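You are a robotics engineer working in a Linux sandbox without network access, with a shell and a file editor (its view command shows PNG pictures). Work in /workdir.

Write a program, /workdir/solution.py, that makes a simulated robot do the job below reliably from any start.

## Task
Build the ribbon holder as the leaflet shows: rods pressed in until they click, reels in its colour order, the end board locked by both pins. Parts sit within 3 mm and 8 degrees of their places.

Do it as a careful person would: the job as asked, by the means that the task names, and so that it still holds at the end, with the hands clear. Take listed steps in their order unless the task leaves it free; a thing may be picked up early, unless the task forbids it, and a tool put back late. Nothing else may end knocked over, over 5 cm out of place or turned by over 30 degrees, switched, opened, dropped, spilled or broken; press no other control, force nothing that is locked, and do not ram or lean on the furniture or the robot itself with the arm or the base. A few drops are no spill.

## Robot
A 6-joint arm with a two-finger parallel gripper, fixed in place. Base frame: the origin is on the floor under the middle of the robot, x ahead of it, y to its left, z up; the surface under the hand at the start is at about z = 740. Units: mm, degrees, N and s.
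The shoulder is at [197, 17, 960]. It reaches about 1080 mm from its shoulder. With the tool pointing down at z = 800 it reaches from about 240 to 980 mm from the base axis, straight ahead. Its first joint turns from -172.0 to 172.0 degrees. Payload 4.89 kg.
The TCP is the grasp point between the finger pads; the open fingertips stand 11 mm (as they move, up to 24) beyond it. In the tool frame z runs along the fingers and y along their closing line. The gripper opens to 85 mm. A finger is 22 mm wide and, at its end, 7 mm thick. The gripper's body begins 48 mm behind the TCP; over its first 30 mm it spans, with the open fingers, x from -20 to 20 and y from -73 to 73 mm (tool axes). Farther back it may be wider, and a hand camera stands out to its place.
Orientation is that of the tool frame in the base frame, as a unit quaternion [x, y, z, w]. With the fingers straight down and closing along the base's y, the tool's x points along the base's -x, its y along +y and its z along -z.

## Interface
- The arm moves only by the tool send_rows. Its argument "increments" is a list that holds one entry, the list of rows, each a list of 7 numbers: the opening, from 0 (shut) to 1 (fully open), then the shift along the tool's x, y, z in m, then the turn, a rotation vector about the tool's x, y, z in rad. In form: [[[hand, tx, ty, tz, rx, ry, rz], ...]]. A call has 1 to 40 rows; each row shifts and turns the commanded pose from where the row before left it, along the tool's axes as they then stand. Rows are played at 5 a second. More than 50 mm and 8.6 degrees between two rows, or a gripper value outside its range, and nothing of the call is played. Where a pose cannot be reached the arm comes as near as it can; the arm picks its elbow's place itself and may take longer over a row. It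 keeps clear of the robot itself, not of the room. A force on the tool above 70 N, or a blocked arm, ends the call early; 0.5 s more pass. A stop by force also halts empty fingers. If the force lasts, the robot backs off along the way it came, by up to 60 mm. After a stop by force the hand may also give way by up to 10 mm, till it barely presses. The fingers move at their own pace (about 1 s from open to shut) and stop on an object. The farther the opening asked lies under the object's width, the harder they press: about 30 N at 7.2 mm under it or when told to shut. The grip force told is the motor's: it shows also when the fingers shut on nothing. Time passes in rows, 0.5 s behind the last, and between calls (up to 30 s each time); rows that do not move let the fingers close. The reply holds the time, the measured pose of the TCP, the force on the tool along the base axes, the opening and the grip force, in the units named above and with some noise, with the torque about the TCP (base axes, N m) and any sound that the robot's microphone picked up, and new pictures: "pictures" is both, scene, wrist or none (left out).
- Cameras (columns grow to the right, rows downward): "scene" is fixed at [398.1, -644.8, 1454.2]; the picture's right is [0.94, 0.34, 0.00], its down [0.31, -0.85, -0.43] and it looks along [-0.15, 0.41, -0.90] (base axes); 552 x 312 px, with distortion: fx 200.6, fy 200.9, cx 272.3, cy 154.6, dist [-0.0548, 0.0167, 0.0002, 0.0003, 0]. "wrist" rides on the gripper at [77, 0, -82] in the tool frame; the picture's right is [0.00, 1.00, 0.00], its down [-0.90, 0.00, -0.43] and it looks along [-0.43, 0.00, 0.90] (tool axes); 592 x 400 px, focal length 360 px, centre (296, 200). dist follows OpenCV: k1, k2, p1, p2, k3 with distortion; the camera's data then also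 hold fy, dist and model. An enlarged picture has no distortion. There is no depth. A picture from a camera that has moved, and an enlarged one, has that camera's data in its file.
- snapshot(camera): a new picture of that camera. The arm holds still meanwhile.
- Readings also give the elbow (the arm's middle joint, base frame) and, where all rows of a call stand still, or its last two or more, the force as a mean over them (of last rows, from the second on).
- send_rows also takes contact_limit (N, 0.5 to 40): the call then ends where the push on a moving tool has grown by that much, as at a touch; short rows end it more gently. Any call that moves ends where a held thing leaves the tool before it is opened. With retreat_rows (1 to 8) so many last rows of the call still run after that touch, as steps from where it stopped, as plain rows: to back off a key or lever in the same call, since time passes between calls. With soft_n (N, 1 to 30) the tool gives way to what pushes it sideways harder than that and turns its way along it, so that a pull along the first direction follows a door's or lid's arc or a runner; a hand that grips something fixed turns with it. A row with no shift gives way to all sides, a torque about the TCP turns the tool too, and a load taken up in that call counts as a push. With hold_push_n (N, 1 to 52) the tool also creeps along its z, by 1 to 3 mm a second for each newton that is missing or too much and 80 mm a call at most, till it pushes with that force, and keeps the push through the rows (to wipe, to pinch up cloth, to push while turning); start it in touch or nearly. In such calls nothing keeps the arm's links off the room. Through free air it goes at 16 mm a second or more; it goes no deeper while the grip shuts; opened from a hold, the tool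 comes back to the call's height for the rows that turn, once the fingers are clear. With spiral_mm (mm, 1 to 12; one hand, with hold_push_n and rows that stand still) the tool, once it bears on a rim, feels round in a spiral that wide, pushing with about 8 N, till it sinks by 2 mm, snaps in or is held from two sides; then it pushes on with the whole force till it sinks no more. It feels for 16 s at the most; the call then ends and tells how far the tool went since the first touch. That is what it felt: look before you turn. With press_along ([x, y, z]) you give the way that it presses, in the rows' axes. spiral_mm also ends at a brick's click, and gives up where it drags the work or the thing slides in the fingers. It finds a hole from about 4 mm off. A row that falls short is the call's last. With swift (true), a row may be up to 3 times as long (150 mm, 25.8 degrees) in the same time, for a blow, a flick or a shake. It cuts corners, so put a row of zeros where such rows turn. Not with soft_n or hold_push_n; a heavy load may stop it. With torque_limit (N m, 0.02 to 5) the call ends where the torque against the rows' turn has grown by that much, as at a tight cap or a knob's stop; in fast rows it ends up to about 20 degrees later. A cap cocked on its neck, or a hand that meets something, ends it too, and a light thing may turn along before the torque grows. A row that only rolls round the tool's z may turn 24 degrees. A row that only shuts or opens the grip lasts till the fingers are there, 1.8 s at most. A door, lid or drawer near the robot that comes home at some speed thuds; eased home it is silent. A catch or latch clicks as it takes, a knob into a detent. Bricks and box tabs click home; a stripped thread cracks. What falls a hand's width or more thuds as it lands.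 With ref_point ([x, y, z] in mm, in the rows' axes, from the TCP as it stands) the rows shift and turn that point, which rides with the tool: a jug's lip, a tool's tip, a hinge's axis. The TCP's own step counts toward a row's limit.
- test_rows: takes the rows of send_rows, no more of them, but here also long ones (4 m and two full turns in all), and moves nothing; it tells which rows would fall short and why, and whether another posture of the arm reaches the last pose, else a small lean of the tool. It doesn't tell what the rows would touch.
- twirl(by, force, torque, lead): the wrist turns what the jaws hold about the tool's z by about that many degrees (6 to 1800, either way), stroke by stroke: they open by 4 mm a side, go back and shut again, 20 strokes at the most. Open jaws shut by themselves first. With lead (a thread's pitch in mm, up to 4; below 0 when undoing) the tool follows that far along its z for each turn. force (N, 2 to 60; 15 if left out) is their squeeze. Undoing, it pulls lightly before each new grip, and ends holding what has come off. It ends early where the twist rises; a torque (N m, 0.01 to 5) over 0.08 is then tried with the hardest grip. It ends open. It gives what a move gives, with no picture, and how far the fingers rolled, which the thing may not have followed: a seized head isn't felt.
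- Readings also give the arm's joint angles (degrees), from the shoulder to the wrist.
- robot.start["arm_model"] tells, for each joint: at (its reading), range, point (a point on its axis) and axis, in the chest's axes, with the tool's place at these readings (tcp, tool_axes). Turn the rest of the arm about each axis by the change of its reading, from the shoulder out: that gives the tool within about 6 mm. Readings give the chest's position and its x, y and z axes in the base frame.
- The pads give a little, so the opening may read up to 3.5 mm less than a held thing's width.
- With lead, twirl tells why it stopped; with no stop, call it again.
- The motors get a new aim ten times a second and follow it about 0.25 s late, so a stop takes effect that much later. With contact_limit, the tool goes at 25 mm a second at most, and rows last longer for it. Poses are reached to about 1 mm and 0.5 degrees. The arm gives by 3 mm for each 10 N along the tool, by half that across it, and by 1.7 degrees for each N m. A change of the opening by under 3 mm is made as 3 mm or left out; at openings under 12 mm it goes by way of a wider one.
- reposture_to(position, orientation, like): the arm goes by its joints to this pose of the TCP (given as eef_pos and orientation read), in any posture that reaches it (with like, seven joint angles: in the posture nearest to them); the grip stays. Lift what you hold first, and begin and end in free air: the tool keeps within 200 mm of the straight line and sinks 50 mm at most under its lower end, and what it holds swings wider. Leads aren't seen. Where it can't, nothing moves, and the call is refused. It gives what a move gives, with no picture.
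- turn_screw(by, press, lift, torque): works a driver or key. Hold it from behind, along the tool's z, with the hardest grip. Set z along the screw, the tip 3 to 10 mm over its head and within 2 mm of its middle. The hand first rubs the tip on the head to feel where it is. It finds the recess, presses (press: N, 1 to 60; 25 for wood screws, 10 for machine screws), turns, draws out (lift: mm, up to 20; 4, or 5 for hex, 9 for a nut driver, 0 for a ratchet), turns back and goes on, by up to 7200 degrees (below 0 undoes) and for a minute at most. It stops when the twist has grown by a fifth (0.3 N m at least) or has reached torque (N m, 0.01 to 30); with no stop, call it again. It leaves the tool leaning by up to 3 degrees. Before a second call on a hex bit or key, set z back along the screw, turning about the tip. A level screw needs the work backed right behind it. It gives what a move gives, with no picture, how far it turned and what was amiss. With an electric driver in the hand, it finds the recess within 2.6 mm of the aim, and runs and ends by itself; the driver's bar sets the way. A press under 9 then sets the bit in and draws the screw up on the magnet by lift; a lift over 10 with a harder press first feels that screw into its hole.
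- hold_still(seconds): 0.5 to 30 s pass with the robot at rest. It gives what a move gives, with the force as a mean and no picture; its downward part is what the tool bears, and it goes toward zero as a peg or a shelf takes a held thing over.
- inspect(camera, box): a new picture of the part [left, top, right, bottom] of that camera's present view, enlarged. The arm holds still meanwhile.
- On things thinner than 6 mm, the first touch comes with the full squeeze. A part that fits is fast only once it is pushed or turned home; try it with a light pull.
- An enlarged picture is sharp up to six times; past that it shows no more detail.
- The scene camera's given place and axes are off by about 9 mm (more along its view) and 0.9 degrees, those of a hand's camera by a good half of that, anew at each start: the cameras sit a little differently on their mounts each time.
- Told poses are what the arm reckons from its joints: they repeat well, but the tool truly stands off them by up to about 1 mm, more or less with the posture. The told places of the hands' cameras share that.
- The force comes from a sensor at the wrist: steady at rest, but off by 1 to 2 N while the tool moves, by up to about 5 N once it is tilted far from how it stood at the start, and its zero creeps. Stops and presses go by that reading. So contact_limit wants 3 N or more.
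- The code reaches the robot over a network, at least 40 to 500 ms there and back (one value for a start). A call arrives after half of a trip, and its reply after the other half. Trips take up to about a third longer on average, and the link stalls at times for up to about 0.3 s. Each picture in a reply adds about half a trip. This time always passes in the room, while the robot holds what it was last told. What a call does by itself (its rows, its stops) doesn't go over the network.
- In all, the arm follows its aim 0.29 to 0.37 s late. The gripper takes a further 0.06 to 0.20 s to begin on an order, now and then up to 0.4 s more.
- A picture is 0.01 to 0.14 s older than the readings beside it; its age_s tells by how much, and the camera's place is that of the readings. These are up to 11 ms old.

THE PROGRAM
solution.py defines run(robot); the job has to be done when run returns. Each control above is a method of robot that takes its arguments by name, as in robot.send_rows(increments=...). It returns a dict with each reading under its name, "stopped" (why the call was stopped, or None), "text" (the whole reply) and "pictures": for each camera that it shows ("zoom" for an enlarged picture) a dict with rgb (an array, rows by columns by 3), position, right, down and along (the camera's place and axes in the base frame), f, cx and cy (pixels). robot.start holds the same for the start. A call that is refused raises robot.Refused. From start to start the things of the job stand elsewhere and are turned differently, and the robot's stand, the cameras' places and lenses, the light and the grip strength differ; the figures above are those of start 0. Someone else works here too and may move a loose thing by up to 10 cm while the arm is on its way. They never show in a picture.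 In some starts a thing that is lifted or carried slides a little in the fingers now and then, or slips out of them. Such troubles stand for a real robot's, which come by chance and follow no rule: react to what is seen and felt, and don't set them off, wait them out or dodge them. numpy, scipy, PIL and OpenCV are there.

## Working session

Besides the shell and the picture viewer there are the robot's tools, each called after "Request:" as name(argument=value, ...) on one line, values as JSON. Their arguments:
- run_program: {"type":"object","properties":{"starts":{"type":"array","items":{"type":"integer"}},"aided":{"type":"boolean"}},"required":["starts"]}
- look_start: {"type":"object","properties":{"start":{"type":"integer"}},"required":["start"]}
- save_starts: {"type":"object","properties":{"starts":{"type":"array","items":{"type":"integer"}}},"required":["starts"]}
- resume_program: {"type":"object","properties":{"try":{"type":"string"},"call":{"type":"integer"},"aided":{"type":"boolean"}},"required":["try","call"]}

Start 0 reads:
time_s: 0.0
eef_pos: [254.8, -486.6, 1046.6]
orientation: [0.0, 1.0, 0.0, 0.0]
ft_force: [0.0, 0.0, 0.0]
wrist_torque: [0.0, 0.0, 0.0]
gripper_width: 85.3
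grip_force: 0.1
joint angles: [-83.0, 3.6, 0.0, 100.5, 104.1, 90.0, -83.0]
elbow: [70.0, -26.0, 1383.9]
chest position: [-0.0, 0.2, 960.1]
chest axes: [[1.0, 0.0, 0.0], [0.0, 1.0, 0.0], [0.0, 0.0, 1.0]]
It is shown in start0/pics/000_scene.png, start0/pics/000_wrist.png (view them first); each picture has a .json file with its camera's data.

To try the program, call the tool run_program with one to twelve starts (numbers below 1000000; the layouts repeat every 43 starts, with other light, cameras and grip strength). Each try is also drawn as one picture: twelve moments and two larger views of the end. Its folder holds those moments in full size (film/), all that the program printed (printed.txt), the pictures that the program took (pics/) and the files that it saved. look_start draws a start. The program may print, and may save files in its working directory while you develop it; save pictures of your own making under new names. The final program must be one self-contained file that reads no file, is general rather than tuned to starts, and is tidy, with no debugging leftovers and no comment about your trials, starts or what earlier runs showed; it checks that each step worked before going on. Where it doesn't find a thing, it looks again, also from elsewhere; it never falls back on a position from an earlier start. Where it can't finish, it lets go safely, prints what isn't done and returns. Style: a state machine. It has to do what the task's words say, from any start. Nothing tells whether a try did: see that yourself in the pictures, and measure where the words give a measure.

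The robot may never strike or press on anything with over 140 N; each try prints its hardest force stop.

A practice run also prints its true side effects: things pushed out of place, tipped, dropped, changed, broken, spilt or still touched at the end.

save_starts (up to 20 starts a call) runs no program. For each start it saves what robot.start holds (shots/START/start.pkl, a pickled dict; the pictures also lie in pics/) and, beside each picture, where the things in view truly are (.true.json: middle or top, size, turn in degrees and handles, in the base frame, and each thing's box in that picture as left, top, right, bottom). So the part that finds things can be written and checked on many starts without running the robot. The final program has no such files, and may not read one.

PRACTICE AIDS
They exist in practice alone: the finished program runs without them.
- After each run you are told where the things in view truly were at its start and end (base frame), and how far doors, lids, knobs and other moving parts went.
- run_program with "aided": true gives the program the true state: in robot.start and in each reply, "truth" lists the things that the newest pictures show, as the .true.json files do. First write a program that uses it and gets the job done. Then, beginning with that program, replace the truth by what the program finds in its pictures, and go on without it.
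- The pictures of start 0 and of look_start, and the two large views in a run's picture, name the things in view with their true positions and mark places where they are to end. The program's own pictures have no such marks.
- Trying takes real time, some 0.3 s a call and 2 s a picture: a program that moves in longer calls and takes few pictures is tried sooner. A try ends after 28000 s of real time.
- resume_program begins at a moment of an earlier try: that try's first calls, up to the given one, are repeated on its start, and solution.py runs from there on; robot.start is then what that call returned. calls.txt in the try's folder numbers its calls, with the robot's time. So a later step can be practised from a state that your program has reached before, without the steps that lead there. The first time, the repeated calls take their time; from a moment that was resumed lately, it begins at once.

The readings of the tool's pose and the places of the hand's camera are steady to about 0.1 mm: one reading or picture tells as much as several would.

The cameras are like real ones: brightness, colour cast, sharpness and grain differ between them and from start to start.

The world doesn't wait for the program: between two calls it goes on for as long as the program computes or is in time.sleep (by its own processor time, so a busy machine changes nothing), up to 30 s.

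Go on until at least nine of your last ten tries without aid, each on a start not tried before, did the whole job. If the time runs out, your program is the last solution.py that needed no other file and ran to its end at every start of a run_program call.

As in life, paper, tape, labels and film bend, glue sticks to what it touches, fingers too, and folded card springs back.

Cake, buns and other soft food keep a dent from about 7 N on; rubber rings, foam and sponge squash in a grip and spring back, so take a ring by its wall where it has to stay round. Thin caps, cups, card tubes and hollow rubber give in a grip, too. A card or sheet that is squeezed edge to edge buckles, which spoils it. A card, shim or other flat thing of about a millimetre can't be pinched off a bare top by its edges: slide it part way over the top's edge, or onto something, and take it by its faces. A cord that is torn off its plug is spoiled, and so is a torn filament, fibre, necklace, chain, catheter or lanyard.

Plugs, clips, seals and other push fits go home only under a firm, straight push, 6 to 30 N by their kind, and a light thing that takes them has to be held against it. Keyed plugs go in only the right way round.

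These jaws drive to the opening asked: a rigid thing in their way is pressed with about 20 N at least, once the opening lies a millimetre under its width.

```bash
cd /workdir; ls -laR . | head -50; cat start0/pics/*.json; nproc; free -g; python3 -c "import cv2, scipy, numpy, sys; print(cv2.__version__, scipy.__version__, numpy.__version__, sys.version)"
```

```text
.:
total 16
drwxr-xr-x  4 agent agent 4096 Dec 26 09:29 .
drwxr-xr-x 22 root  root  4096 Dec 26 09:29 ..
drwxr-xr-x  2 agent agent 4096 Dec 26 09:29 pics
drwxr-xr-x  3 agent agent 4096 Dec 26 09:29 start0

./pics:
total 8
drwxr-xr-x 2 agent agent 4096 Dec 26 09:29 .
drwxr-xr-x 4 agent agent 4096 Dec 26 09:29 ..

./start0:
total 12
drwxr-xr-x 3 agent agent 4096 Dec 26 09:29 .
drwxr-xr-x 4 agent agent 4096 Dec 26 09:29 ..
drwxr-xr-x 2 agent agent 4096 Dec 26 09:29 pics

./start0/pics:
total 564
drwxr-xr-x 2 agent agent   4096 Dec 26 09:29 .
drwxr-xr-x 3 agent agent   4096 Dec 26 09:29 ..
-rw-r--r-- 1 agent agent    271 Jan  1  1970 000_scene.json
-rw-r--r-- 1 agent agent 269880 Jan  1  1970 000_scene.png
-rw-r--r-- 1 agent agent    193 Jan  1  1970 000_wrist.json
-rw-r--r-- 1 agent agent 286847 Jan  1  1970 000_wrist.png
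{"position": [398.1, -644.8, 1454.2], "right": [0.9397, 0.3421, 0.0], "down": [0.3084, -0.847, -0.433], "along": [-0.1481, 0.4069, -0.9014], "f": 200.6, "cx": 272.3, "cy": 154.6, "fy": 200.9, "dist": [-0.0548, 0.0167, 0.0002, 0.0003, 0], "model": "radial", "age_s": 0.03}{"position": [178.6, -486.5, 1128.3], "right": [0.0001, 1.0, 0.001], "down": [0.9029, -0.0006, 0.4299], "along": [0.4299, 0.0009, -0.9029], "f": 359.7, "cx": 296.0, "cy": 200.0, "age_s": 0.041}2
               total        used        free      shared  buff/cache   available
Mem:               3           0           3           0           0           3
Swap:              0           0           0
4.12.0 1.16.1 2.3.5 3.13.15 (main, Aug  5 2026, 12:25:43) [GCC 15.3.0]
```

View /workdir/start0/pics/000_scene.png

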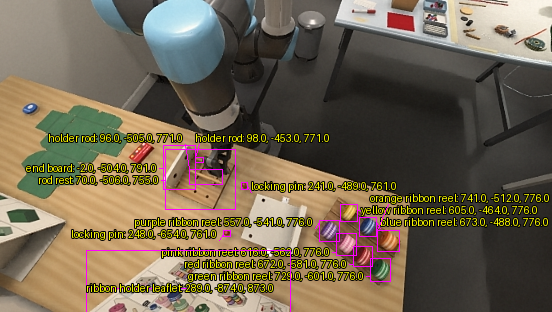

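View /workdir/start0/pics/000_wrist.png

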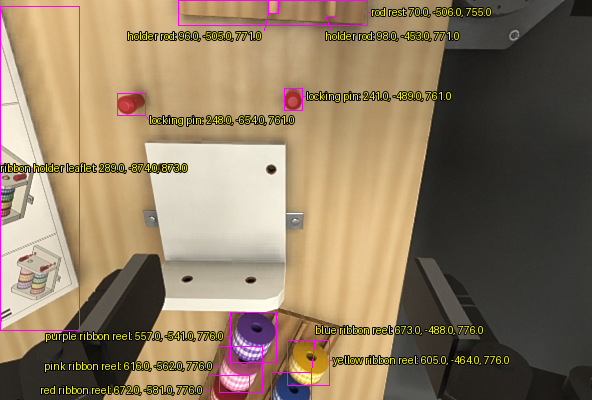

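Request:
save_starts(starts=[0,1,2,3,4,5,6,7,8,9,10,11,12,13,14,15,16,17,18,19])

```text
shots/0: start.pkl, pics/000_scene.true.json, pics/000_wrist.true.json
shots/1: start.pkl, pics/000_scene.true.json, pics/000_wrist.true.json
shots/2: start.pkl, pics/000_scene.true.json, pics/000_wrist.true.json
shots/3: start.pkl, pics/000_scene.true.json, pics/000_wrist.true.json
shots/4: start.pkl, pics/000_scene.true.json, pics/000_wrist.true.json
shots/5: start.pkl, pics/000_scene.true.json, pics/000_wrist.true.json
shots/6: start.pkl, pics/000_scene.true.json, pics/000_wrist.true.json
shots/7: start.pkl, pics/000_scene.true.json, pics/000_wrist.true.json
shots/8: start.pkl, pics/000_scene.true.json, pics/000_wrist.true.json
shots/9: start.pkl, pics/000_scene.true.json, pics/000_wrist.true.json
shots/10: start.pkl, pics/000_scene.true.json, pics/000_wrist.true.json
shots/11: start.pkl, pics/000_scene.true.json, pics/000_wrist.true.json
shots/12: start.pkl, pics/000_scene.true.json, pics/000_wrist.true.json
shots/13: start.pkl, pics/000_scene.true.json, pics/000_wrist.true.json
shots/14: start.pkl, pics/000_scene.true.json, pics/000_wrist.true.json
shots/15: start.pkl, pics/000_scene.true.json, pics/000_wrist.true.json
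shots/16: start.pkl, pics/000_scene.true.json, pics/000_wrist.true.json
shots/17: start.pkl, pics/000_scene.true.json, pics/000_wrist.true.json
shots/18: start.pkl, pics/000_scene.true.json, pics/000_wrist.true.json
shots/19: start.pkl, pics/000_scene.true.json, pics/000_wrist.true.json
```

Request:
look_start(start=1)

```text
time_s: 0.0
eef_pos: [462.1, -428.6, 1075.4]
orientation: [-0.002, 1.0, 0.001, 0.002]
ft_force: [0.0, 0.0, 0.0]
wrist_torque: [0.0, 0.0, 0.0]
gripper_width: 85.2
grip_force: 0.1
joint angles: [-60.1, 11.5, 0.0, 87.2, 98.7, 89.8, -60.3]
elbow: [108.1, -69.9, 1376.9]
chest position: [-0.0, -0.0, 960.1]
chest axes: [[1.0, 0.0, 0.0], [0.0, 1.0, 0.0], [0.0, 0.0, 1.0]]
pictures: runs/002_start1/pics/000_scene.png, runs/002_start1/pics/000_wrist.png
```

```bash
cd /workdir; ls -R shots/0 runs; cat shots/0/pics/000_scene.true.json; echo; cat shots/0/pics/000_wrist.true.json; python3 -c "
import pickle
d=pickle.load(open('shots/0/start.pkl','rb'))
for k,v in d.items():
    if k=='pictures':
        for c,p in v.items(): print(c,{a:(b if a!='rgb' else b.shape) for a,b in p.items()})
    else: print(k,v)
"
```

```text
runs:
002_start1

runs/002_start1:
pics

runs/002_start1/pics:
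000_scene.json
000_scene.png
000_wrist.json
000_wrist.png

shots/0:
pics
start.pkl

shots/0/pics:
000_scene.json
000_scene.png
000_scene.true.json
000_wrist.json
000_wrist.png
000_wrist.true.json
{"time_s": 0.0, "things": [{"name": "locking pin", "centre": [241.0, -489.0, 761.0], "size": [18.0, 18.0, 43.0], "yaw": -150.0, "tilt": 0, "foot_top_z": [740.0, 783.0], "box": [241, 182, 247, 189]}, {"name": "locking pin", "centre": [248.0, -654.0, 761.0], "size": [18.0, 18.0, 43.0], "yaw": -146.0, "tilt": 0, "foot_top_z": [740.0, 783.0], "box": [223, 230, 230, 236]}, {"name": "end board", "centre": [-2.0, -504.0, 791.0], "size": [12.0, 156.0, 72.0], "yaw": 178.0, "tilt": 0, "foot_top_z": [755.0, 827.0], "box": [163, 145, 195, 189]}, {"name": "red ribbon reel", "centre": [672.0, -581.0, 776.0], "size": [54.0, 54.0, 25.0], "yaw": 63.0, "tilt": 90, "foot_top_z": [749.0, 803.0], "box": [353, 246, 372, 266]}, {"name": "yellow ribbon reel", "centre": [605.0, -464.0, 776.0], "size": [54.0, 54.0, 25.0], "yaw": 63.0, "tilt": 90, "foot_top_z": [749.0, 803.0], "box": [340, 204, 357, 221]}, {"name": "green ribbon reel", "centre": [729.0, -601.0, 776.0], "size": [54.0, 54.0, 25.0], "yaw": 63.0, "tilt": 90, "foot_top_z": [749.0, 803.0], "box": [370, 258, 390, 281]}, {"name": "blue ribbon reel", "centre": [673.0, -488.0, 776.0], "size": [54.0, 54.0, 25.0], "yaw": 63.0, "tilt": 90, "foot_top_z": [749.0, 803.0], "box": [359, 217, 376, 236]}, {"name": "purple ribbon reel", "centre": [557.0, -541.0, 776.0], "size": [54.0, 54.0, 34.0], "yaw": 63.0, "tilt": 90, "foot_top_z": [749.0, 803.0], "box": [319, 220, 339, 241]}, {"name": "orange ribbon reel", "centre": [741.0, -512.0, 776.0], "size": [54.0, 54.0, 34.0], "yaw": 63.0, "tilt": 90, "foot_top_z": [749.0, 803.0], "box": [377, 230, 399, 251]}, {"name":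 "pink ribbon reel", "centre": [616.0, -562.0, 776.0], "size": [54.0, 54.0, 34.0], "yaw": 63.0, "tilt": 90, "foot_top_z": [749.0, 803.0], "box": [336, 233, 356, 255]}, {"name": "holder rod", "centre": [98.0, -453.0, 771.0], "size": [12.0, 12.0, 137.0], "yaw": -4.0, "tilt": 90, "foot_top_z": [765.0, 777.0], "box": [195, 157, 203, 162]}, {"name": "holder rod", "centre": [96.0, -505.0, 771.0], "size": [12.0, 12.0, 137.0], "yaw": -4.0, "tilt": 90, "foot_top_z": [765.0, 777.0], "box": [189, 169, 222, 184]}, {"name": "rod rest", "centre": [70.0, -506.0, 755.0], "size": [200.0, 176.0, 31.0], "yaw": 178.0, "tilt": 0, "foot_top_z": [740.0, 771.0], "box": [165, 149, 235, 209]}, {"name": "ribbon holder leaflet", "centre": [289.0, -874.0, 873.0], "size": [420.0, 193.0, 265.0], "yaw": 179.0, "tilt": 0, "foot_top_z": [740.0, 1005.0], "box": [86, 250, 290, 317]}]}
{"time_s": 0.0, "things": [{"name": "locking pin", "centre": [241.0, -489.0, 761.0], "size": [18.0, 18.0, 43.0], "yaw": -150.0, "tilt": 0, "foot_top_z": [740.0, 783.0], "box": [284, 88, 302, 110]}, {"name": "locking pin", "centre": [248.0, -654.0, 761.0], "size": [18.0, 18.0, 43.0], "yaw": -146.0, "tilt": 0, "foot_top_z": [740.0, 783.0], "box": [117, 93, 145, 115]}, {"name": "end board", "centre": [-2.0, -504.0, 791.0], "size": [12.0, 156.0, 72.0], "yaw": 178.0, "tilt": 0, "foot_top_z": [755.0, 827.0]}, {"name": "red ribbon reel", "centre": [672.0, -581.0, 776.0], "size": [54.0, 54.0, 25.0], "yaw": 63.0, "tilt": 90, "foot_top_z": [749.0, 803.0], "box": [209, 375, 249, 400]}, {"name": "yellow ribbon reel", "centre": [605.0, -464.0, 776.0], "size": [54.0, 54.0, 25.0], "yaw": 63.0, "tilt": 90, "foot_top_z": [749.0, 803.0], "box": [287, 340, 329, 385]}, {"name": "green ribbon reel", "centre": [729.0, -601.0, 776.0], "size": [54.0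, 54.0, 25.0], "yaw": 63.0, "tilt": 90, "foot_top_z": [749.0, 803.0]}, {"name": "blue ribbon reel", "centre": [673.0, -488.0, 776.0], "size": [54.0, 54.0, 25.0], "yaw": 63.0, "tilt": 90, "foot_top_z": [749.0, 803.0], "box": [271, 372, 311, 400]}, {"name": "purple ribbon reel", "centre": [557.0, -541.0, 776.0], "size": [54.0, 54.0, 34.0], "yaw": 63.0, "tilt": 90, "foot_top_z": [749.0, 803.0], "box": [230, 312, 276, 362]}, {"name": "orange ribbon reel", "centre": [741.0, -512.0, 776.0], "size": [54.0, 54.0, 34.0], "yaw": 63.0, "tilt": 90, "foot_top_z": [749.0, 803.0]}, {"name": "pink ribbon reel", "centre": [616.0, -562.0, 776.0], "size": [54.0, 54.0, 34.0], "yaw": 63.0, "tilt": 90, "foot_top_z": [749.0, 803.0], "box": [219, 346, 262, 392]}, {"name": "holder rod", "centre": [98.0, -453.0, 771.0], "size": [12.0, 12.0, 137.0], "yaw": -4.0, "tilt": 90, "foot_top_z": [765.0, 777.0], "box": [325, 0, 337, 16]}, {"name": "holder rod", "centre": [96.0, -505.0, 771.0], "size": [12.0, 12.0, 137.0], "yaw": -4.0, "tilt": 90, "foot_top_z": [765.0, 777.0], "box": [268, 0, 278, 13]}, {"name": "rod rest", "centre": [70.0, -506.0, 755.0], "size": [200.0, 176.0, 31.0], "yaw": 178.0, "tilt": 0, "foot_top_z": [740.0, 771.0], "box": [178, 0, 367, 25]}, {"name": "ribbon holder leaflet", "centre": [289.0, -874.0, 873.0], "size": [420.0, 193.0, 265.0], "yaw": 179.0, "tilt": 0, "foot_top_z": [740.0, 1005.0], "box": [0, 6, 79, 330]}]}stopped None
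text time_s: 0.0
eef_pos: [254.8, -486.6, 1046.6]
orientation: [0.0, 1.0, 0.0, 0.0]
ft_force: [0.0, 0.0, 0.0]
wrist_torque: [0.0, 0.0, 0.0]
gripper_width: 85.3
grip_force: 0.1
joint angles: [-83.0, 3.6, 0.0, 100.5, 104.1, 90.0, -83.0]
elbow: [70.0, -26.0, 1383.9]
chest position: [-0.0, 0.2, 960.1]
chest axes: [[1.0, 0.0, 0.0], [0.0, 1.0, 0.0], [0.0, 0.0, 1.0]]
time_s 0.0
eef_pos [254.8, -486.6, 1046.6]
orientation [0.0, 1.0, 0.0, 0.0]
ft_force [0.0, 0.0, 0.0]
wrist_torque [0.0, 0.0, 0.0]
gripper_width 85.3
grip_force 0.1
joint angles [-83.0, 3.6, 0.0, 100.5, 104.1, 90.0, -83.0]
elbow [70.0, -26.0, 1383.9]
chest position [-0.0, 0.2, 960.1]
chest axes [[1.0, 0.0, 0.0], [0.0, 1.0, 0.0], [0.0, 0.0, 1.0]]
scene {'position': array([ 398.1, -644.8, 1454.2]), 'right': array([0.9397, 0.3421, 0.    ]), 'down': array([ 0.3084, -0.847 , -0.433 ]), 'along': array([-0.1481,  0.4069, -0.9014]), 'f': 200.6, 'cx': 272.3, 'cy': 154.6, 'fy': 200.9, 'dist': array([-0.0548,  0.0167,  0.0002,  0.0003,  0.    ]), 'model': 'radial', 'age_s': 0.03, 'rgb': (312, 552, 3)}
wrist {'position': array([ 178.6, -486.5, 1128.3]), 'right': array([1.e-04, 1.e+00, 1.e-03]), 'down': array([ 9.029e-01, -6.000e-04,  4.299e-01]), 'along': array([ 4.299e-01,  9.000e-04, -9.029e-01]), 'f': 359.7, 'cx': 296.0, 'cy': 200.0, 'age_s': 0.041, 'rgb': (400, 592, 3)}
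arm_model {'at': [-83.0, 3.6, 0.0, 100.51, 104.08, 90.0, -83.02], 'range': [[-170.0, 170.0], [-95.0, 112.0], [0.0, 0.0], [2.0, 164.0], [-66.0, 273.0], [-170.0, 170.0], [-175.0, 175.0]], 'point': [[60.0, 0.0, 0.0], [197.0, 16.8, 0.0], [197.0, 16.8, 0.0], [70.2, -25.6, 424.2], [116.5, -403.0, 328.6], [242.6, -387.5, 328.6], [254.7, -486.7, 228.6]], 'axis': [[0.0, 0.0, 1.0], [0.9926, 0.1218, 0.0], [0.0, 0.0, 0.0], [0.9926, 0.1218, 0.0], [-0.9926, -0.1218, 0.0], [-0.1218, 0.9926, 0.0003], [0.0, 0.0003, -1.0]], 'slides': [False, False, False, False, False, False, False], 'tcp': [254.7, -486.7, 86.6], 'tool_axes': [[-1.0, -0.0003, 0.0], [-0.0003, 1.0, 0.0003], [0.0, 0.0003, -1.0]]}
```

View /workdir/runs/002_start1/pics/000_scene.png

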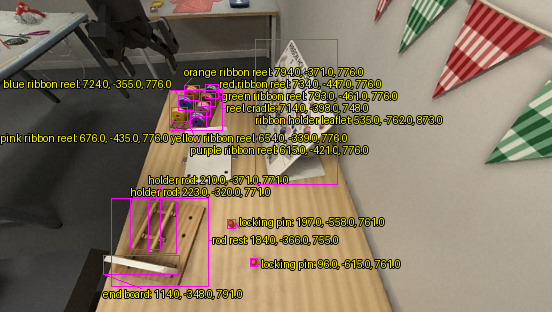

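View /workdir/runs/002_start1/pics/000_wrist.png

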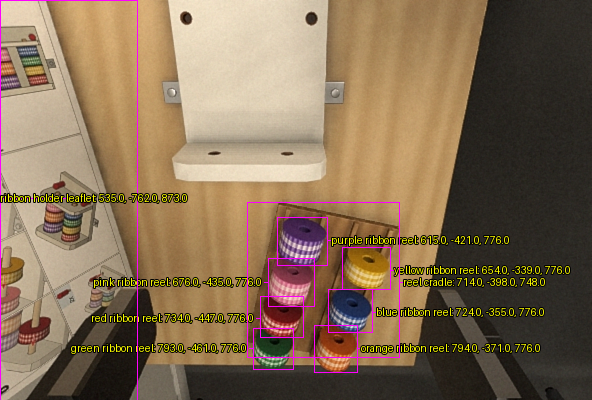

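Request:
save_starts(starts=[20,21,22,23,24,25,26,27,28,29,30,31,32,33,34,35,36,37,38,39])

```text
shots/20: start.pkl, pics/000_scene.true.json, pics/000_wrist.true.json
shots/21: start.pkl, pics/000_scene.true.json, pics/000_wrist.true.json
shots/22: start.pkl, pics/000_scene.true.json, pics/000_wrist.true.json
shots/23: start.pkl, pics/000_scene.true.json, pics/000_wrist.true.json
shots/24: start.pkl, pics/000_scene.true.json, pics/000_wrist.true.json
shots/25: start.pkl, pics/000_scene.true.json, pics/000_wrist.true.json
shots/26: start.pkl, pics/000_scene.true.json, pics/000_wrist.true.json
shots/27: start.pkl, pics/000_scene.true.json, pics/000_wrist.true.json
shots/28: start.pkl, pics/000_scene.true.json, pics/000_wrist.true.json
shots/29: start.pkl, pics/000_scene.true.json, pics/000_wrist.true.json
shots/30: start.pkl, pics/000_scene.true.json, pics/000_wrist.true.json
shots/31: start.pkl, pics/000_scene.true.json, pics/000_wrist.true.json
shots/32: start.pkl, pics/000_scene.true.json, pics/000_wrist.true.json
shots/33: start.pkl, pics/000_scene.true.json, pics/000_wrist.true.json
shots/34: start.pkl, pics/000_scene.true.json, pics/000_wrist.true.json
shots/35: start.pkl, pics/000_scene.true.json, pics/000_wrist.true.json
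shots/36: start.pkl, pics/000_scene.true.json, pics/000_wrist.true.json
shots/37: start.pkl, pics/000_scene.true.json, pics/000_wrist.true.json
shots/38: start.pkl, pics/000_scene.true.json, pics/000_wrist.true.json
shots/39: start.pkl, pics/000_scene.true.json, pics/000_wrist.true.json
```

Request:
save_starts(starts=[40,41,42])

```text
shots/40: start.pkl, pics/000_scene.true.json, pics/000_wrist.true.json
shots/41: start.pkl, pics/000_scene.true.json, pics/000_wrist.true.json
shots/42: start.pkl, pics/000_scene.true.json, pics/000_wrist.true.json
```

```bash
cd /workdir; mkdir -p tmp; cat > sheet.py <<'E'
import sys, cv2, numpy as np
def sheet(files,out,cols=3,scale=1.0,labels=None):
    ims=[]
    for i,f in enumerate(files):
        im=cv2.imread(f) if isinstance(f,str) else f
        if scale!=1: im=cv2.resize(im,None,fx=scale,fy=scale,interpolation=cv2.INTER_AREA if scale<1 else cv2.INTER_CUBIC)
        if labels: cv2.putText(im,str(labels[i]),(5,18),0,0.6,(0,255,0),2)
        ims.append(im)
    h=max(i.shape[0] for i in ims); w=max(i.shape[1] for i in ims)
    rows=(len(ims)+cols-1)//cols
    S=np.zeros((rows*h,cols*w,3),np.uint8)
    for i,im in enumerate(ims):
        S[(i//cols)*h:(i//cols)*h+im.shape[0],(i%cols)*w:(i%cols)*w+im.shape[1]]=im
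    cv2.imwrite(out,S)
if __name__=='__main__':
    sheet(sys.argv[4:],sys.argv[1],int(sys.argv[2]),float(sys.argv[3]),[s.split('/')[-1][:-4] for s in sys.argv[4:]])
E
python3 -c "
from sheet import *
sheet([f'shots/{i}/pics/000_scene.png' for i in range(12)],'tmp/a.png',3,1,list(range(12)))
sheet([f'shots/{i}/pics/000_wrist.png' for i in range(12)],'tmp/b.png',3,1,list(range(12)))
"
```

```text
(no output)
```

View /workdir/tmp/a.png

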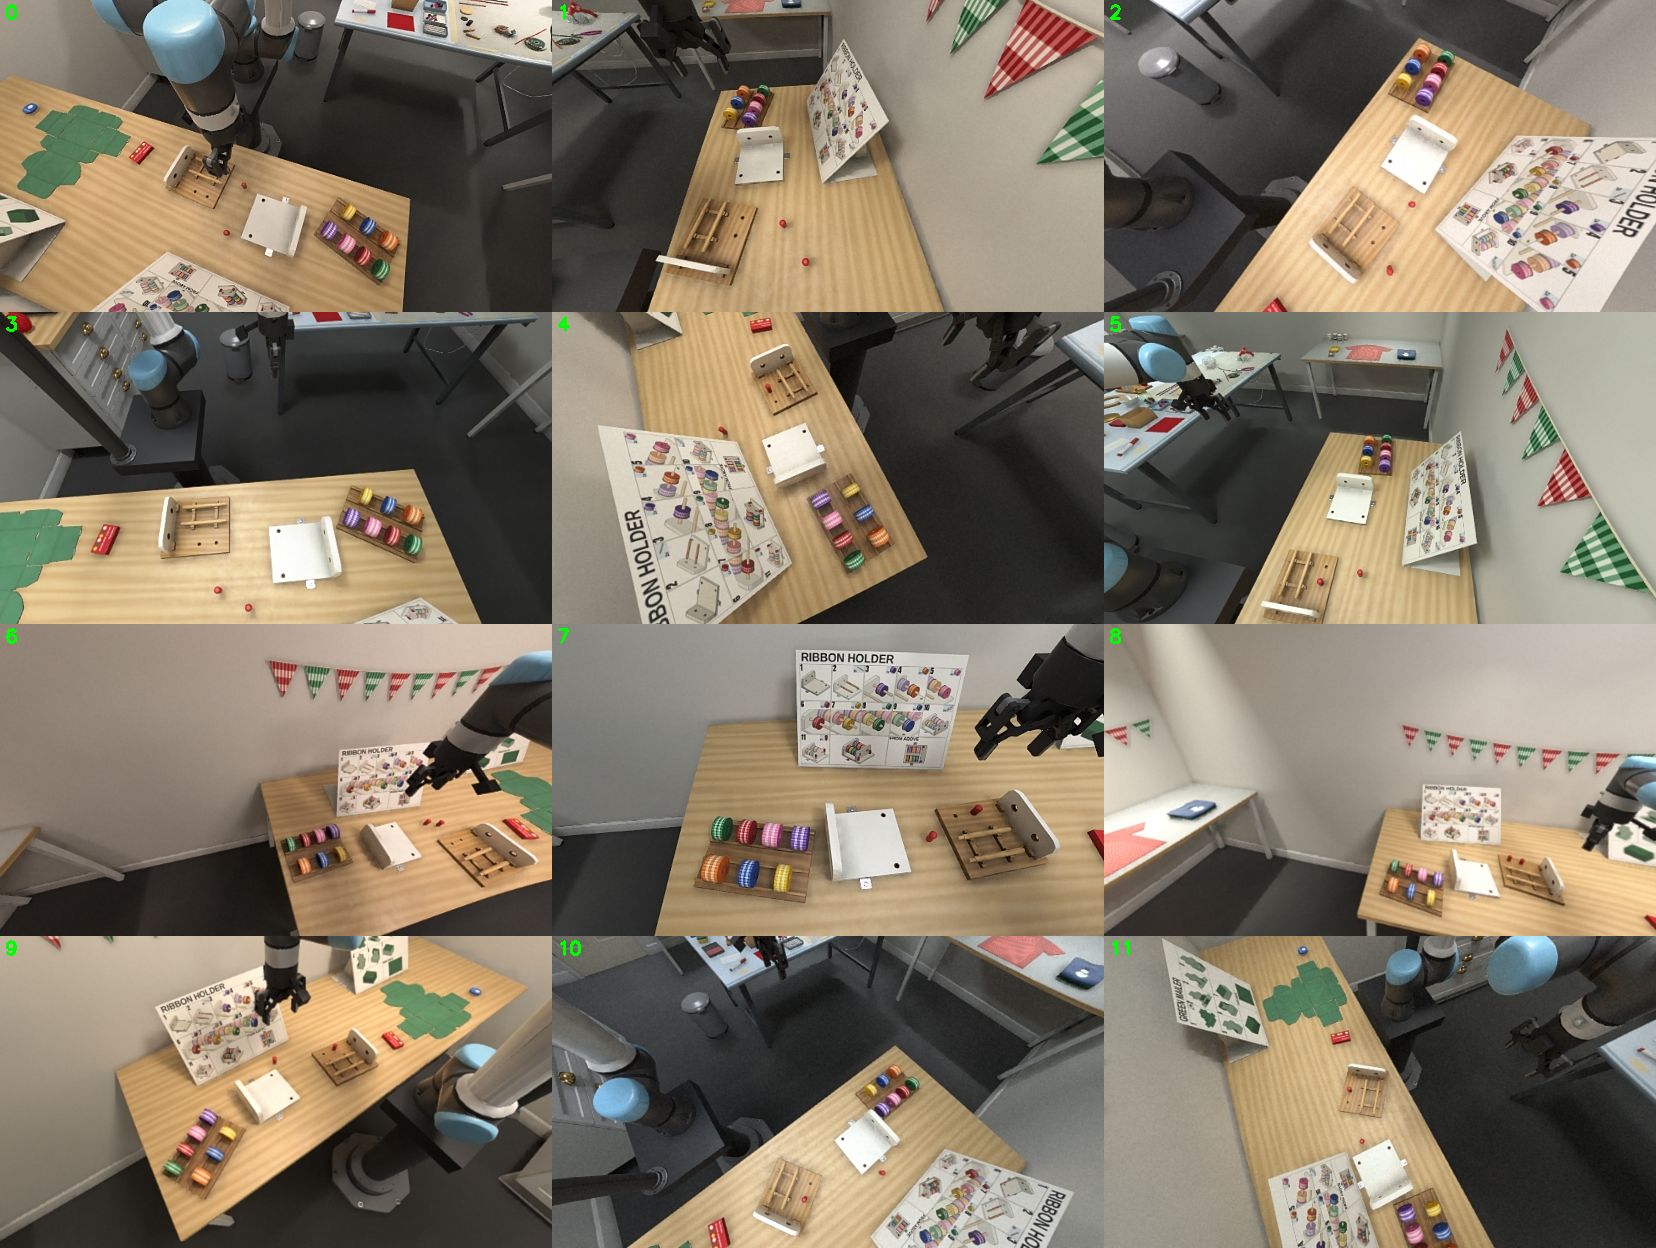

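View /workdir/tmp/b.png

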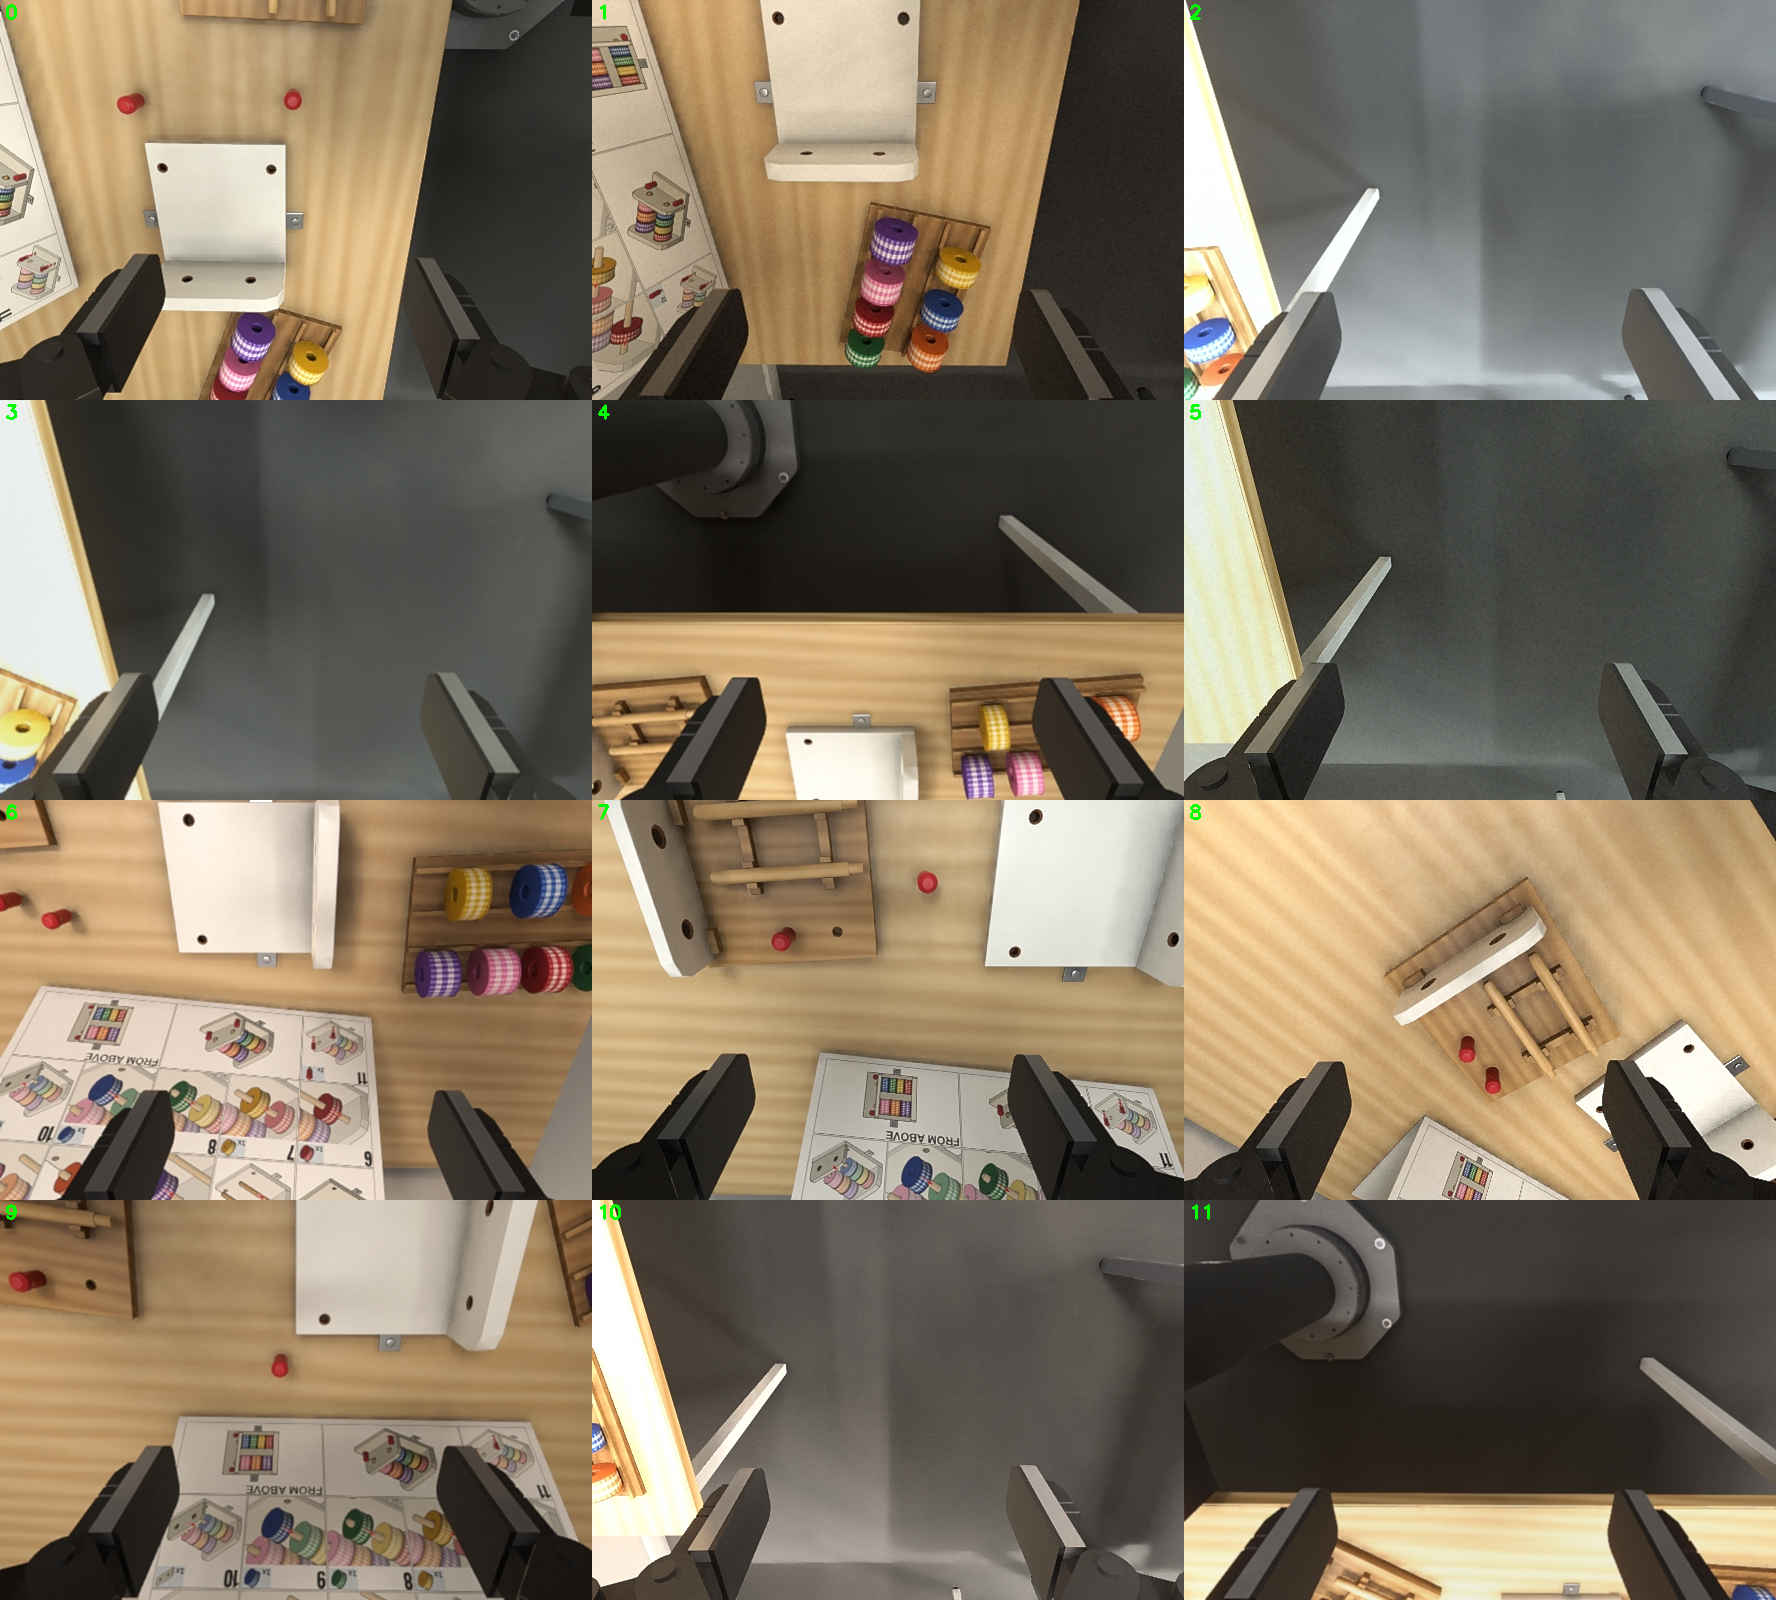

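```bash
cd /workdir; cat > tmp/stats.py <<'E'
import json,pickle,numpy as np
for s in range(43):
    T={}
    for c in ('scene','wrist'):
        for t in json.load(open(f'shots/{s}/pics/000_{c}.true.json'))['things']:
            T[(t['name'],tuple(t['centre']))]=t
    d=pickle.load(open(f'shots/{s}/start.pkl','rb'))
    def g(n): return ' '.join(f"({t['centre'][0]:.0f},{t['centre'][1]:.0f},{t['centre'][2]:.0f}|{t['yaw']:.0f})" for k,t in T.items() if k[0]==n)
    print(s,'eef',np.round(d['eef_pos']).astype(int).tolist(),'rest',g('rod rest'),'cr',g('reel cradle'),'pur',g('purple ribbon reel'),'pins',g('locking pin'),'leaf',g('ribbon holder leaflet'))
    names=set(k[0] for k in T)
    if s==0: alln=set()
    alln|=names
print(alln)
E
python3 tmp/stats.py; python3 -c "
import pickle
for s in range(0,43,3):
    d=pickle.load(open(f'/workdir/shots/{s}/start.pkl','rb'));p=d['pictures']
    print(s,d['orientation'],d['joint angles'],d['chest position'],p['wrist']['f'],p['wrist']['rgb'].shape,p['scene']['rgb'].shape,p['scene']['f'],p['scene']['position'], 'dist' in p['wrist'])
"
```

```text
0 eef [255, -487, 1047] rest (70,-506,755|178) cr  pur (557,-541,776|63) pins (241,-489,761|-150) (248,-654,761|-146) leaf (289,-874,873|179)
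1 eef [462, -429, 1075] rest (184,-366,755|165) cr (714,-398,748|167) pur (615,-421,776|70) pins (197,-558,761|110) (96,-615,761|-163) leaf (535,-762,873|-176)
2 eef [561, 6, 1059] rest  cr  pur (767,-443,776|86) pins (446,-584,761|-28) (266,-624,761|95) leaf 
3 eef [445, -50, 1021] rest  cr  pur (641,-450,776|51) pins (326,-656,761|-107) (247,-609,761|102) leaf 
4 eef [51, 486, 1031] rest  cr  pur (403,601,776|178) pins (609,263,761|79) (416,176,766|-84) leaf 
5 eef [560, 22, 1060] rest  cr  pur (680,-586,776|87) pins (218,-572,761|-103) (171,-457,766|-178) leaf 
6 eef [602, 32, 1080] rest  cr (623,282,748|-87) pur (671,192,776|175) pins (610,-231,761|-42) (592,-282,761|-174) leaf (818,-90,873|-96)
7 eef [446, 192, 1025] rest (411,75,755|-86) cr  pur (439,527,776|160) pins (416,227,761|-9) (468,91,766|-86) leaf (738,305,873|-97)
8 eef [371, -370, 1014] rest (467,-343,755|-147) cr  pur (667,15,776|118) pins (550,-357,766|-147) (509,-384,766|-147) leaf 
9 eef [470, 347, 1037] rest (387,88,755|-97) cr  pur (452,648,776|-158) pins (532,326,761|-174) (447,92,766|-97) leaf (705,412,873|-91)
10 eef [638, 40, 1107] rest  cr  pur (717,-476,776|82) pins (552,-642,761|-5) (287,-535,766|-149) leaf 
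11 eef [-56, 461, 1024] rest  cr  pur (406,736,776|168) pins (444,456,761|-3) (406,251,766|-125) leaf 
12 eef [529, 173, 1078] rest (405,26,755|-116) cr  pur (358,555,776|157) pins (415,226,761|-113) (462,12,766|-116) leaf (677,295,873|-89)
13 eef [554, -276, 1086] rest  cr (696,-340,748|-176) pur (607,-389,776|86) pins (284,-561,761|67) (200,-444,766|-150) leaf 
14 eef [539, 29, 1085] rest  cr  pur (587,-348,776|122) pins (364,-678,761|65) (256,-767,761|92) leaf 
15 eef [259, -453, 1020] rest (27,-606,755|156) cr  pur (546,-571,776|90) pins (257,-508,761|-46) (14,-664,766|156) leaf 
16 eef [394, -289, 1113] rest (164,-403,755|-173) cr  pur (556,-497,776|60) pins (266,-595,761|9) (30,-529,761|-92) leaf 
17 eef [247, 575, 1017] rest  cr (338,716,748|-101) pur (363,617,776|161) pins (583,169,761|14) (460,180,766|-111) leaf 
18 eef [398, -409, 1111] rest (208,-504,755|-169) cr  pur (659,-564,776|78) pins (403,-494,761|-102) (231,-559,766|-169) leaf 
19 eef [322, -333, 1030] rest (90,-491,755|-170) cr (624,-507,748|164) pur (523,-524,776|67) pins (256,-630,761|168) (112,-546,766|-170) leaf 
20 eef [522, 202, 1037] rest (349,312,755|-105) cr  pur (348,683,776|161) pins (534,262,761|131) (408,308,766|-105) leaf 
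21 eef [234, -538, 1049] rest (101,-606,755|-172) cr  pur (642,-607,776|95) pins (286,-665,761|-108) (122,-661,766|-172) leaf (448,-810,873|-175)
22 eef [603, 129, 1027] rest (316,262,755|-92) cr  pur (349,656,776|160) pins (551,373,761|92) (375,272,766|-92) leaf 
23 eef [550, -333, 1088] rest  cr (673,-517,748|177) pur (579,-556,776|80) pins (181,-557,766|157) (135,-537,766|157) leaf 
24 eef [554, 85, 1068] rest (348,138,755|-104) cr  pur (503,661,776|177) pins (500,313,761|-105) (623,225,761|-5) leaf 
25 eef [501, -226, 1051] rest  cr (709,-367,748|167) pur (609,-389,776|69) pins (328,-600,761|-33) (209,-561,761|96) leaf 
26 eef [5, 580, 1068] rest  cr  pur (473,696,776|-165) pins (629,260,761|26) (467,185,766|-80) leaf 
27 eef [68, -429, 1031] rest (163,-439,755|173) cr  pur (625,-510,776|104) pins (316,-651,761|79) (165,-585,761|-61) leaf 
28 eef [406, 312, 1106] rest (442,208,755|-95) cr  pur (480,722,776|160) pins (458,410,761|66) (500,215,766|-95) leaf 
29 eef [425, 482, 1096] rest  cr (409,672,748|-99) pur (438,574,776|164) pins (503,311,761|130) (546,197,761|-168) leaf (700,370,873|-96)
30 eef [510, -350, 1039] rest  cr (645,-472,748|165) pur (545,-491,776|68) pins (227,-561,761|-86) (63,-653,761|71) leaf 
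31 eef [328, -396, 1122] rest (149,-406,755|-169) cr  pur (636,-499,776|71) pins (299,-457,761|93) (189,-601,761|-87) leaf 
32 eef [316, -559, 1080] rest (91,-556,755|-179) cr  pur (602,-442,776|76) pins (285,-574,761|20) (104,-614,766|-179) leaf (524,-818,873|-165)
33 eef [301, -358, 1077] rest (102,-475,755|-179) cr  pur (586,-495,776|89) pins (165,-532,766|-179) (122,-617,761|107) leaf 
34 eef [572, -267, 1067] rest  cr (816,-381,748|177) pur (723,-420,776|80) pins (344,-404,761|-6) (182,-535,766|165) leaf 
35 eef [158, -605, 1050] rest (259,-555,755|179) cr  pur (734,-573,776|108) pins (393,-522,761|111) (270,-613,766|179) leaf (446,-814,873|165)
36 eef [515, -381, 1037] rest  cr (669,-367,748|170) pur (571,-395,776|72) pins (187,-558,766|-179) (137,-559,766|-179) leaf 
37 eef [231, 472, 1044] rest (342,254,755|-99) cr  pur (502,737,776|-169) pins (532,352,761|44) (401,257,766|-99) leaf 
38 eef [536, 180, 1064] rest (343,239,755|-98) cr  pur (498,685,776|170) pins (496,363,761|-142) (628,295,761|-87) leaf 
39 eef [4, -487, 1123] rest (65,-522,755|-164) cr  pur (527,-563,776|95) pins (251,-575,761|14) (93,-575,766|-164) leaf 
40 eef [491, -231, 1019] rest (178,-366,755|178) cr (756,-456,748|162) pur (655,-470,776|65) pins (325,-476,761|-163) (188,-425,766|178) leaf 
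41 eef [464, -204, 1093] rest  cr  pur (619,-586,776|86) pins (347,-578,761|1) (193,-546,761|-5) leaf 
42 eef [398, 372, 1106] rest (335,332,755|-100) cr  pur (393,705,776|-173) pins (480,311,761|113) (394,334,766|-100) leaf 
{'reel cradle', 'rod rest', 'blue ribbon reel', 'holder rod', 'green ribbon reel', 'purple ribbon reel', 'end board', 'red ribbon reel', 'pom-pom packet', 'pink ribbon reel', 'ribbon holder leaflet', 'locking pin', 'yellow ribbon reel', 'orange ribbon reel'}
0 [0.0, 1.0, 0.0, 0.0] [-83.0, 3.6, 0.0, 100.5, 104.1, 90.0, -83.0] [-0.0, 0.2, 960.1] 359.7 (400, 592, 3) (312, 552, 3) 200.6 [ 398.1 -644.8 1454.2] False
3 [-0.001, 1.0, -0.001, 0.002] [-27.7, -15.6, 0.0, 121.4, 106.0, 90.0, -27.8] [0.2, 0.1, 960.1] 359.7 (400, 592, 3) (312, 552, 3) 232.4 [ 400.6 -643.7 1454.7] False
6 [0.002, 1.0, 0.001, 0.0] [-10.9, 5.3, 0.0, 93.7, 99.0, 89.9, -10.7] [-0.0, 0.0, 960.0] 359.7 (400, 592, 3) (312, 552, 3) 177.5 [ 408.5  497.9 1456.3] False
9 [-0.001, 1.0, 0.0, 0.0] [25.8, 5.7, 0.0, 99.6, 105.3, 90.0, 25.7] [-0.2, -0.2, 960.1] 359.7 (400, 592, 3) (312, 552, 3) 227.5 [  55.6  646.1 1455. ] False
12 [0.0, 1.0, 0.0, 0.0] [4.7, -0.6, 0.0, 100.2, 99.6, 90.0, 4.7] [0.2, 0.0, 960.0] 359.7 (400, 592, 3) (312, 552, 3) 217.7 [ 222.6  644.3 1454.7] False
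15 [0.0, 1.0, 0.0, 0.0] [-81.9, 0.6, 0.0, 107.8, 108.4, 90.0, -81.9] [0.1, -0.0, 960.1] 359.7 (400, 592, 3) (312, 552, 3) 231.3 [ 400.5 -649.1 1453. ] False
18 [0.0, 1.0, -0.001, 0.001] [-65.1, 3.1, 0.0, 91.6, 94.8, 90.0, -65.0] [-0.1, 0.0, 960.0] 359.7 (400, 592, 3) (312, 552, 3) 178.2 [ 403.7 -500.5 1453.5] False
21 [0.0, 1.0, 0.0, 0.0] [-85.8, 9.1, 0.0, 94.0, 103.1, 90.0, -85.8] [0.0, 0.1, 960.0] 359.7 (400, 592, 3) (312, 552, 3) 177.5 [ 226.1 -647.  1454.9] False
24 [0.0, 1.0, 0.0, 0.001] [-5.7, -0.3, 0.0, 101.4, 101.2, 90.0, -5.8] [-0.1, 0.2, 960.2] 359.7 (400, 592, 3) (312, 552, 3) 216.4 [  60.   648.3 1297.9] False
27 [0.0, 1.0, 0.0, 0.0] [-107.1, -9.5, 0.0, 115.2, 105.8, 90.0, -107.1] [-0.0, -0.0, 959.9] 359.7 (400, 592, 3) (312, 552, 3) 201.8 [ 400.3 -643.9 1454.6] False
30 [0.0, 1.0, 0.0, 0.0] [-51.5, 10.1, 0.0, 94.3, 104.4, 90.0, -51.5] [-0.1, 0.0, 960.0] 359.7 (400, 592, 3) (312, 552, 3) 252.2 [ 398.8 -647.  1453.4] False
33 [0.0, 1.0, 0.0, 0.0] [-74.1, -10.4, 0.0, 109.1, 98.7, 90.0, -74.1] [-0.1, 0.0, 960.1] 359.7 (400, 592, 3) (312, 552, 3) 177.5 [ 399.9 -650.5 1453. ] False
36 [0.0, 1.0, 0.001, 0.0] [-53.0, 13.3, 0.0, 90.6, 103.8, 90.0, -53.0] [-0.0, 0.0, 959.9] 359.7 (400, 592, 3) (312, 552, 3) 204.5 [  57.6 -646.7 1296. ] False
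39 [0.0, 1.0, -0.001, 0.0] [-112.5, -2.7, 0.0, 95.6, 92.9, 90.0, -112.4] [0.3, 0.1, 960.0] 359.7 (400, 592, 3) (312, 552, 3) 177.5 [ 219. -500. 1453.] False
42 [0.0, 1.0, 0.0, 0.0] [32.3, -0.7, 0.0, 96.2, 95.4, 90.0, 32.3] [0.1, 0.0, 960.1] 359.7 (400, 592, 3) (312, 552, 3) 259.7 [ 396.7  648.4 1453.5] False
```

```bash
cd /workdir; cat > solution.py <<'E'
import numpy as np, pickle, cv2
from scipy.spatial.transform import Rotation as Rot

def pose(r): return np.array(r['eef_pos'],float), Rot.from_quat(r['orientation']).as_matrix()
def down(yaw, pitch=0):
    # yaw: heading of the tool's -x (the way the camera looks)
    R=Rot.from_euler('z',yaw,degrees=True).as_matrix()@np.diag([-1.,1,-1])
    return R@Rot.from_euler('y',pitch,degrees=True).as_matrix()
class A:
    def __init__(s,robot): s.robot=robot; s.r=robot.start; s.n=0; s.hand=1
    def move(s,p,R,pictures='none',**k):
        p0,R0=pose(s.r); rv=Rot.from_matrix(R0.T@R).as_rotvec(); d=np.array(p)-p0
        n=max(1,int(np.ceil(max(np.linalg.norm(d)/40,np.degrees(np.linalg.norm(rv))/8))))
        rows=[]; Rc=R0
        for i in range(n):
            rows.append([s.hand,*(Rc.T@d/n/1000),*(rv/n)]); Rc=Rc@Rot.from_rotvec(rv/n).as_matrix()
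        s.r=s.robot.send_rows(increments=[[[float(x) for x in r] for r in rows]],pictures=pictures,**k)
        print(np.round(p,1),s.r['eef_pos'],s.r['stopped'],s.r['time_s'], np.degrees(Rot.from_matrix(pose(s.r)[1].T@R).magnitude()))
        return s.r
    def keep(s,r,name):
        pickle.dump(r,open(f'{name}.pkl','wb'))
def run(robot):
    a=A(robot)
    print(robot.start['text'])
    # start 7: leaflet at 738,305,873
    R=down(-7,-40)
    r=a.move([560,320,960],R,'both'); print(r['text']); print(r.keys()); a.keep(r,'leaf')
    W,H=592,400
    r=robot.inspect(camera='wrist',box=[100,30,500,300]); print(r['text']); print({k:v for k,v in r['pictures']['zoom'].items() if k!='rgb'},r['pictures']['zoom']['rgb'].shape)
    r=a.move([500,340,1000],R,'wrist')
    for b in ([150,60,300,160],[280,60,430,160],[150,140,300,240],[280,140,430,240]):
        r=robot.inspect(camera='wrist',box=b)
    r=a.move([420,370,950],down(90),'wrist'); a.keep(r,'h1')
    r=a.move([420,100,950],down(90),'wrist'); a.keep(r,'h2')
E
```

```text
(no output)
```

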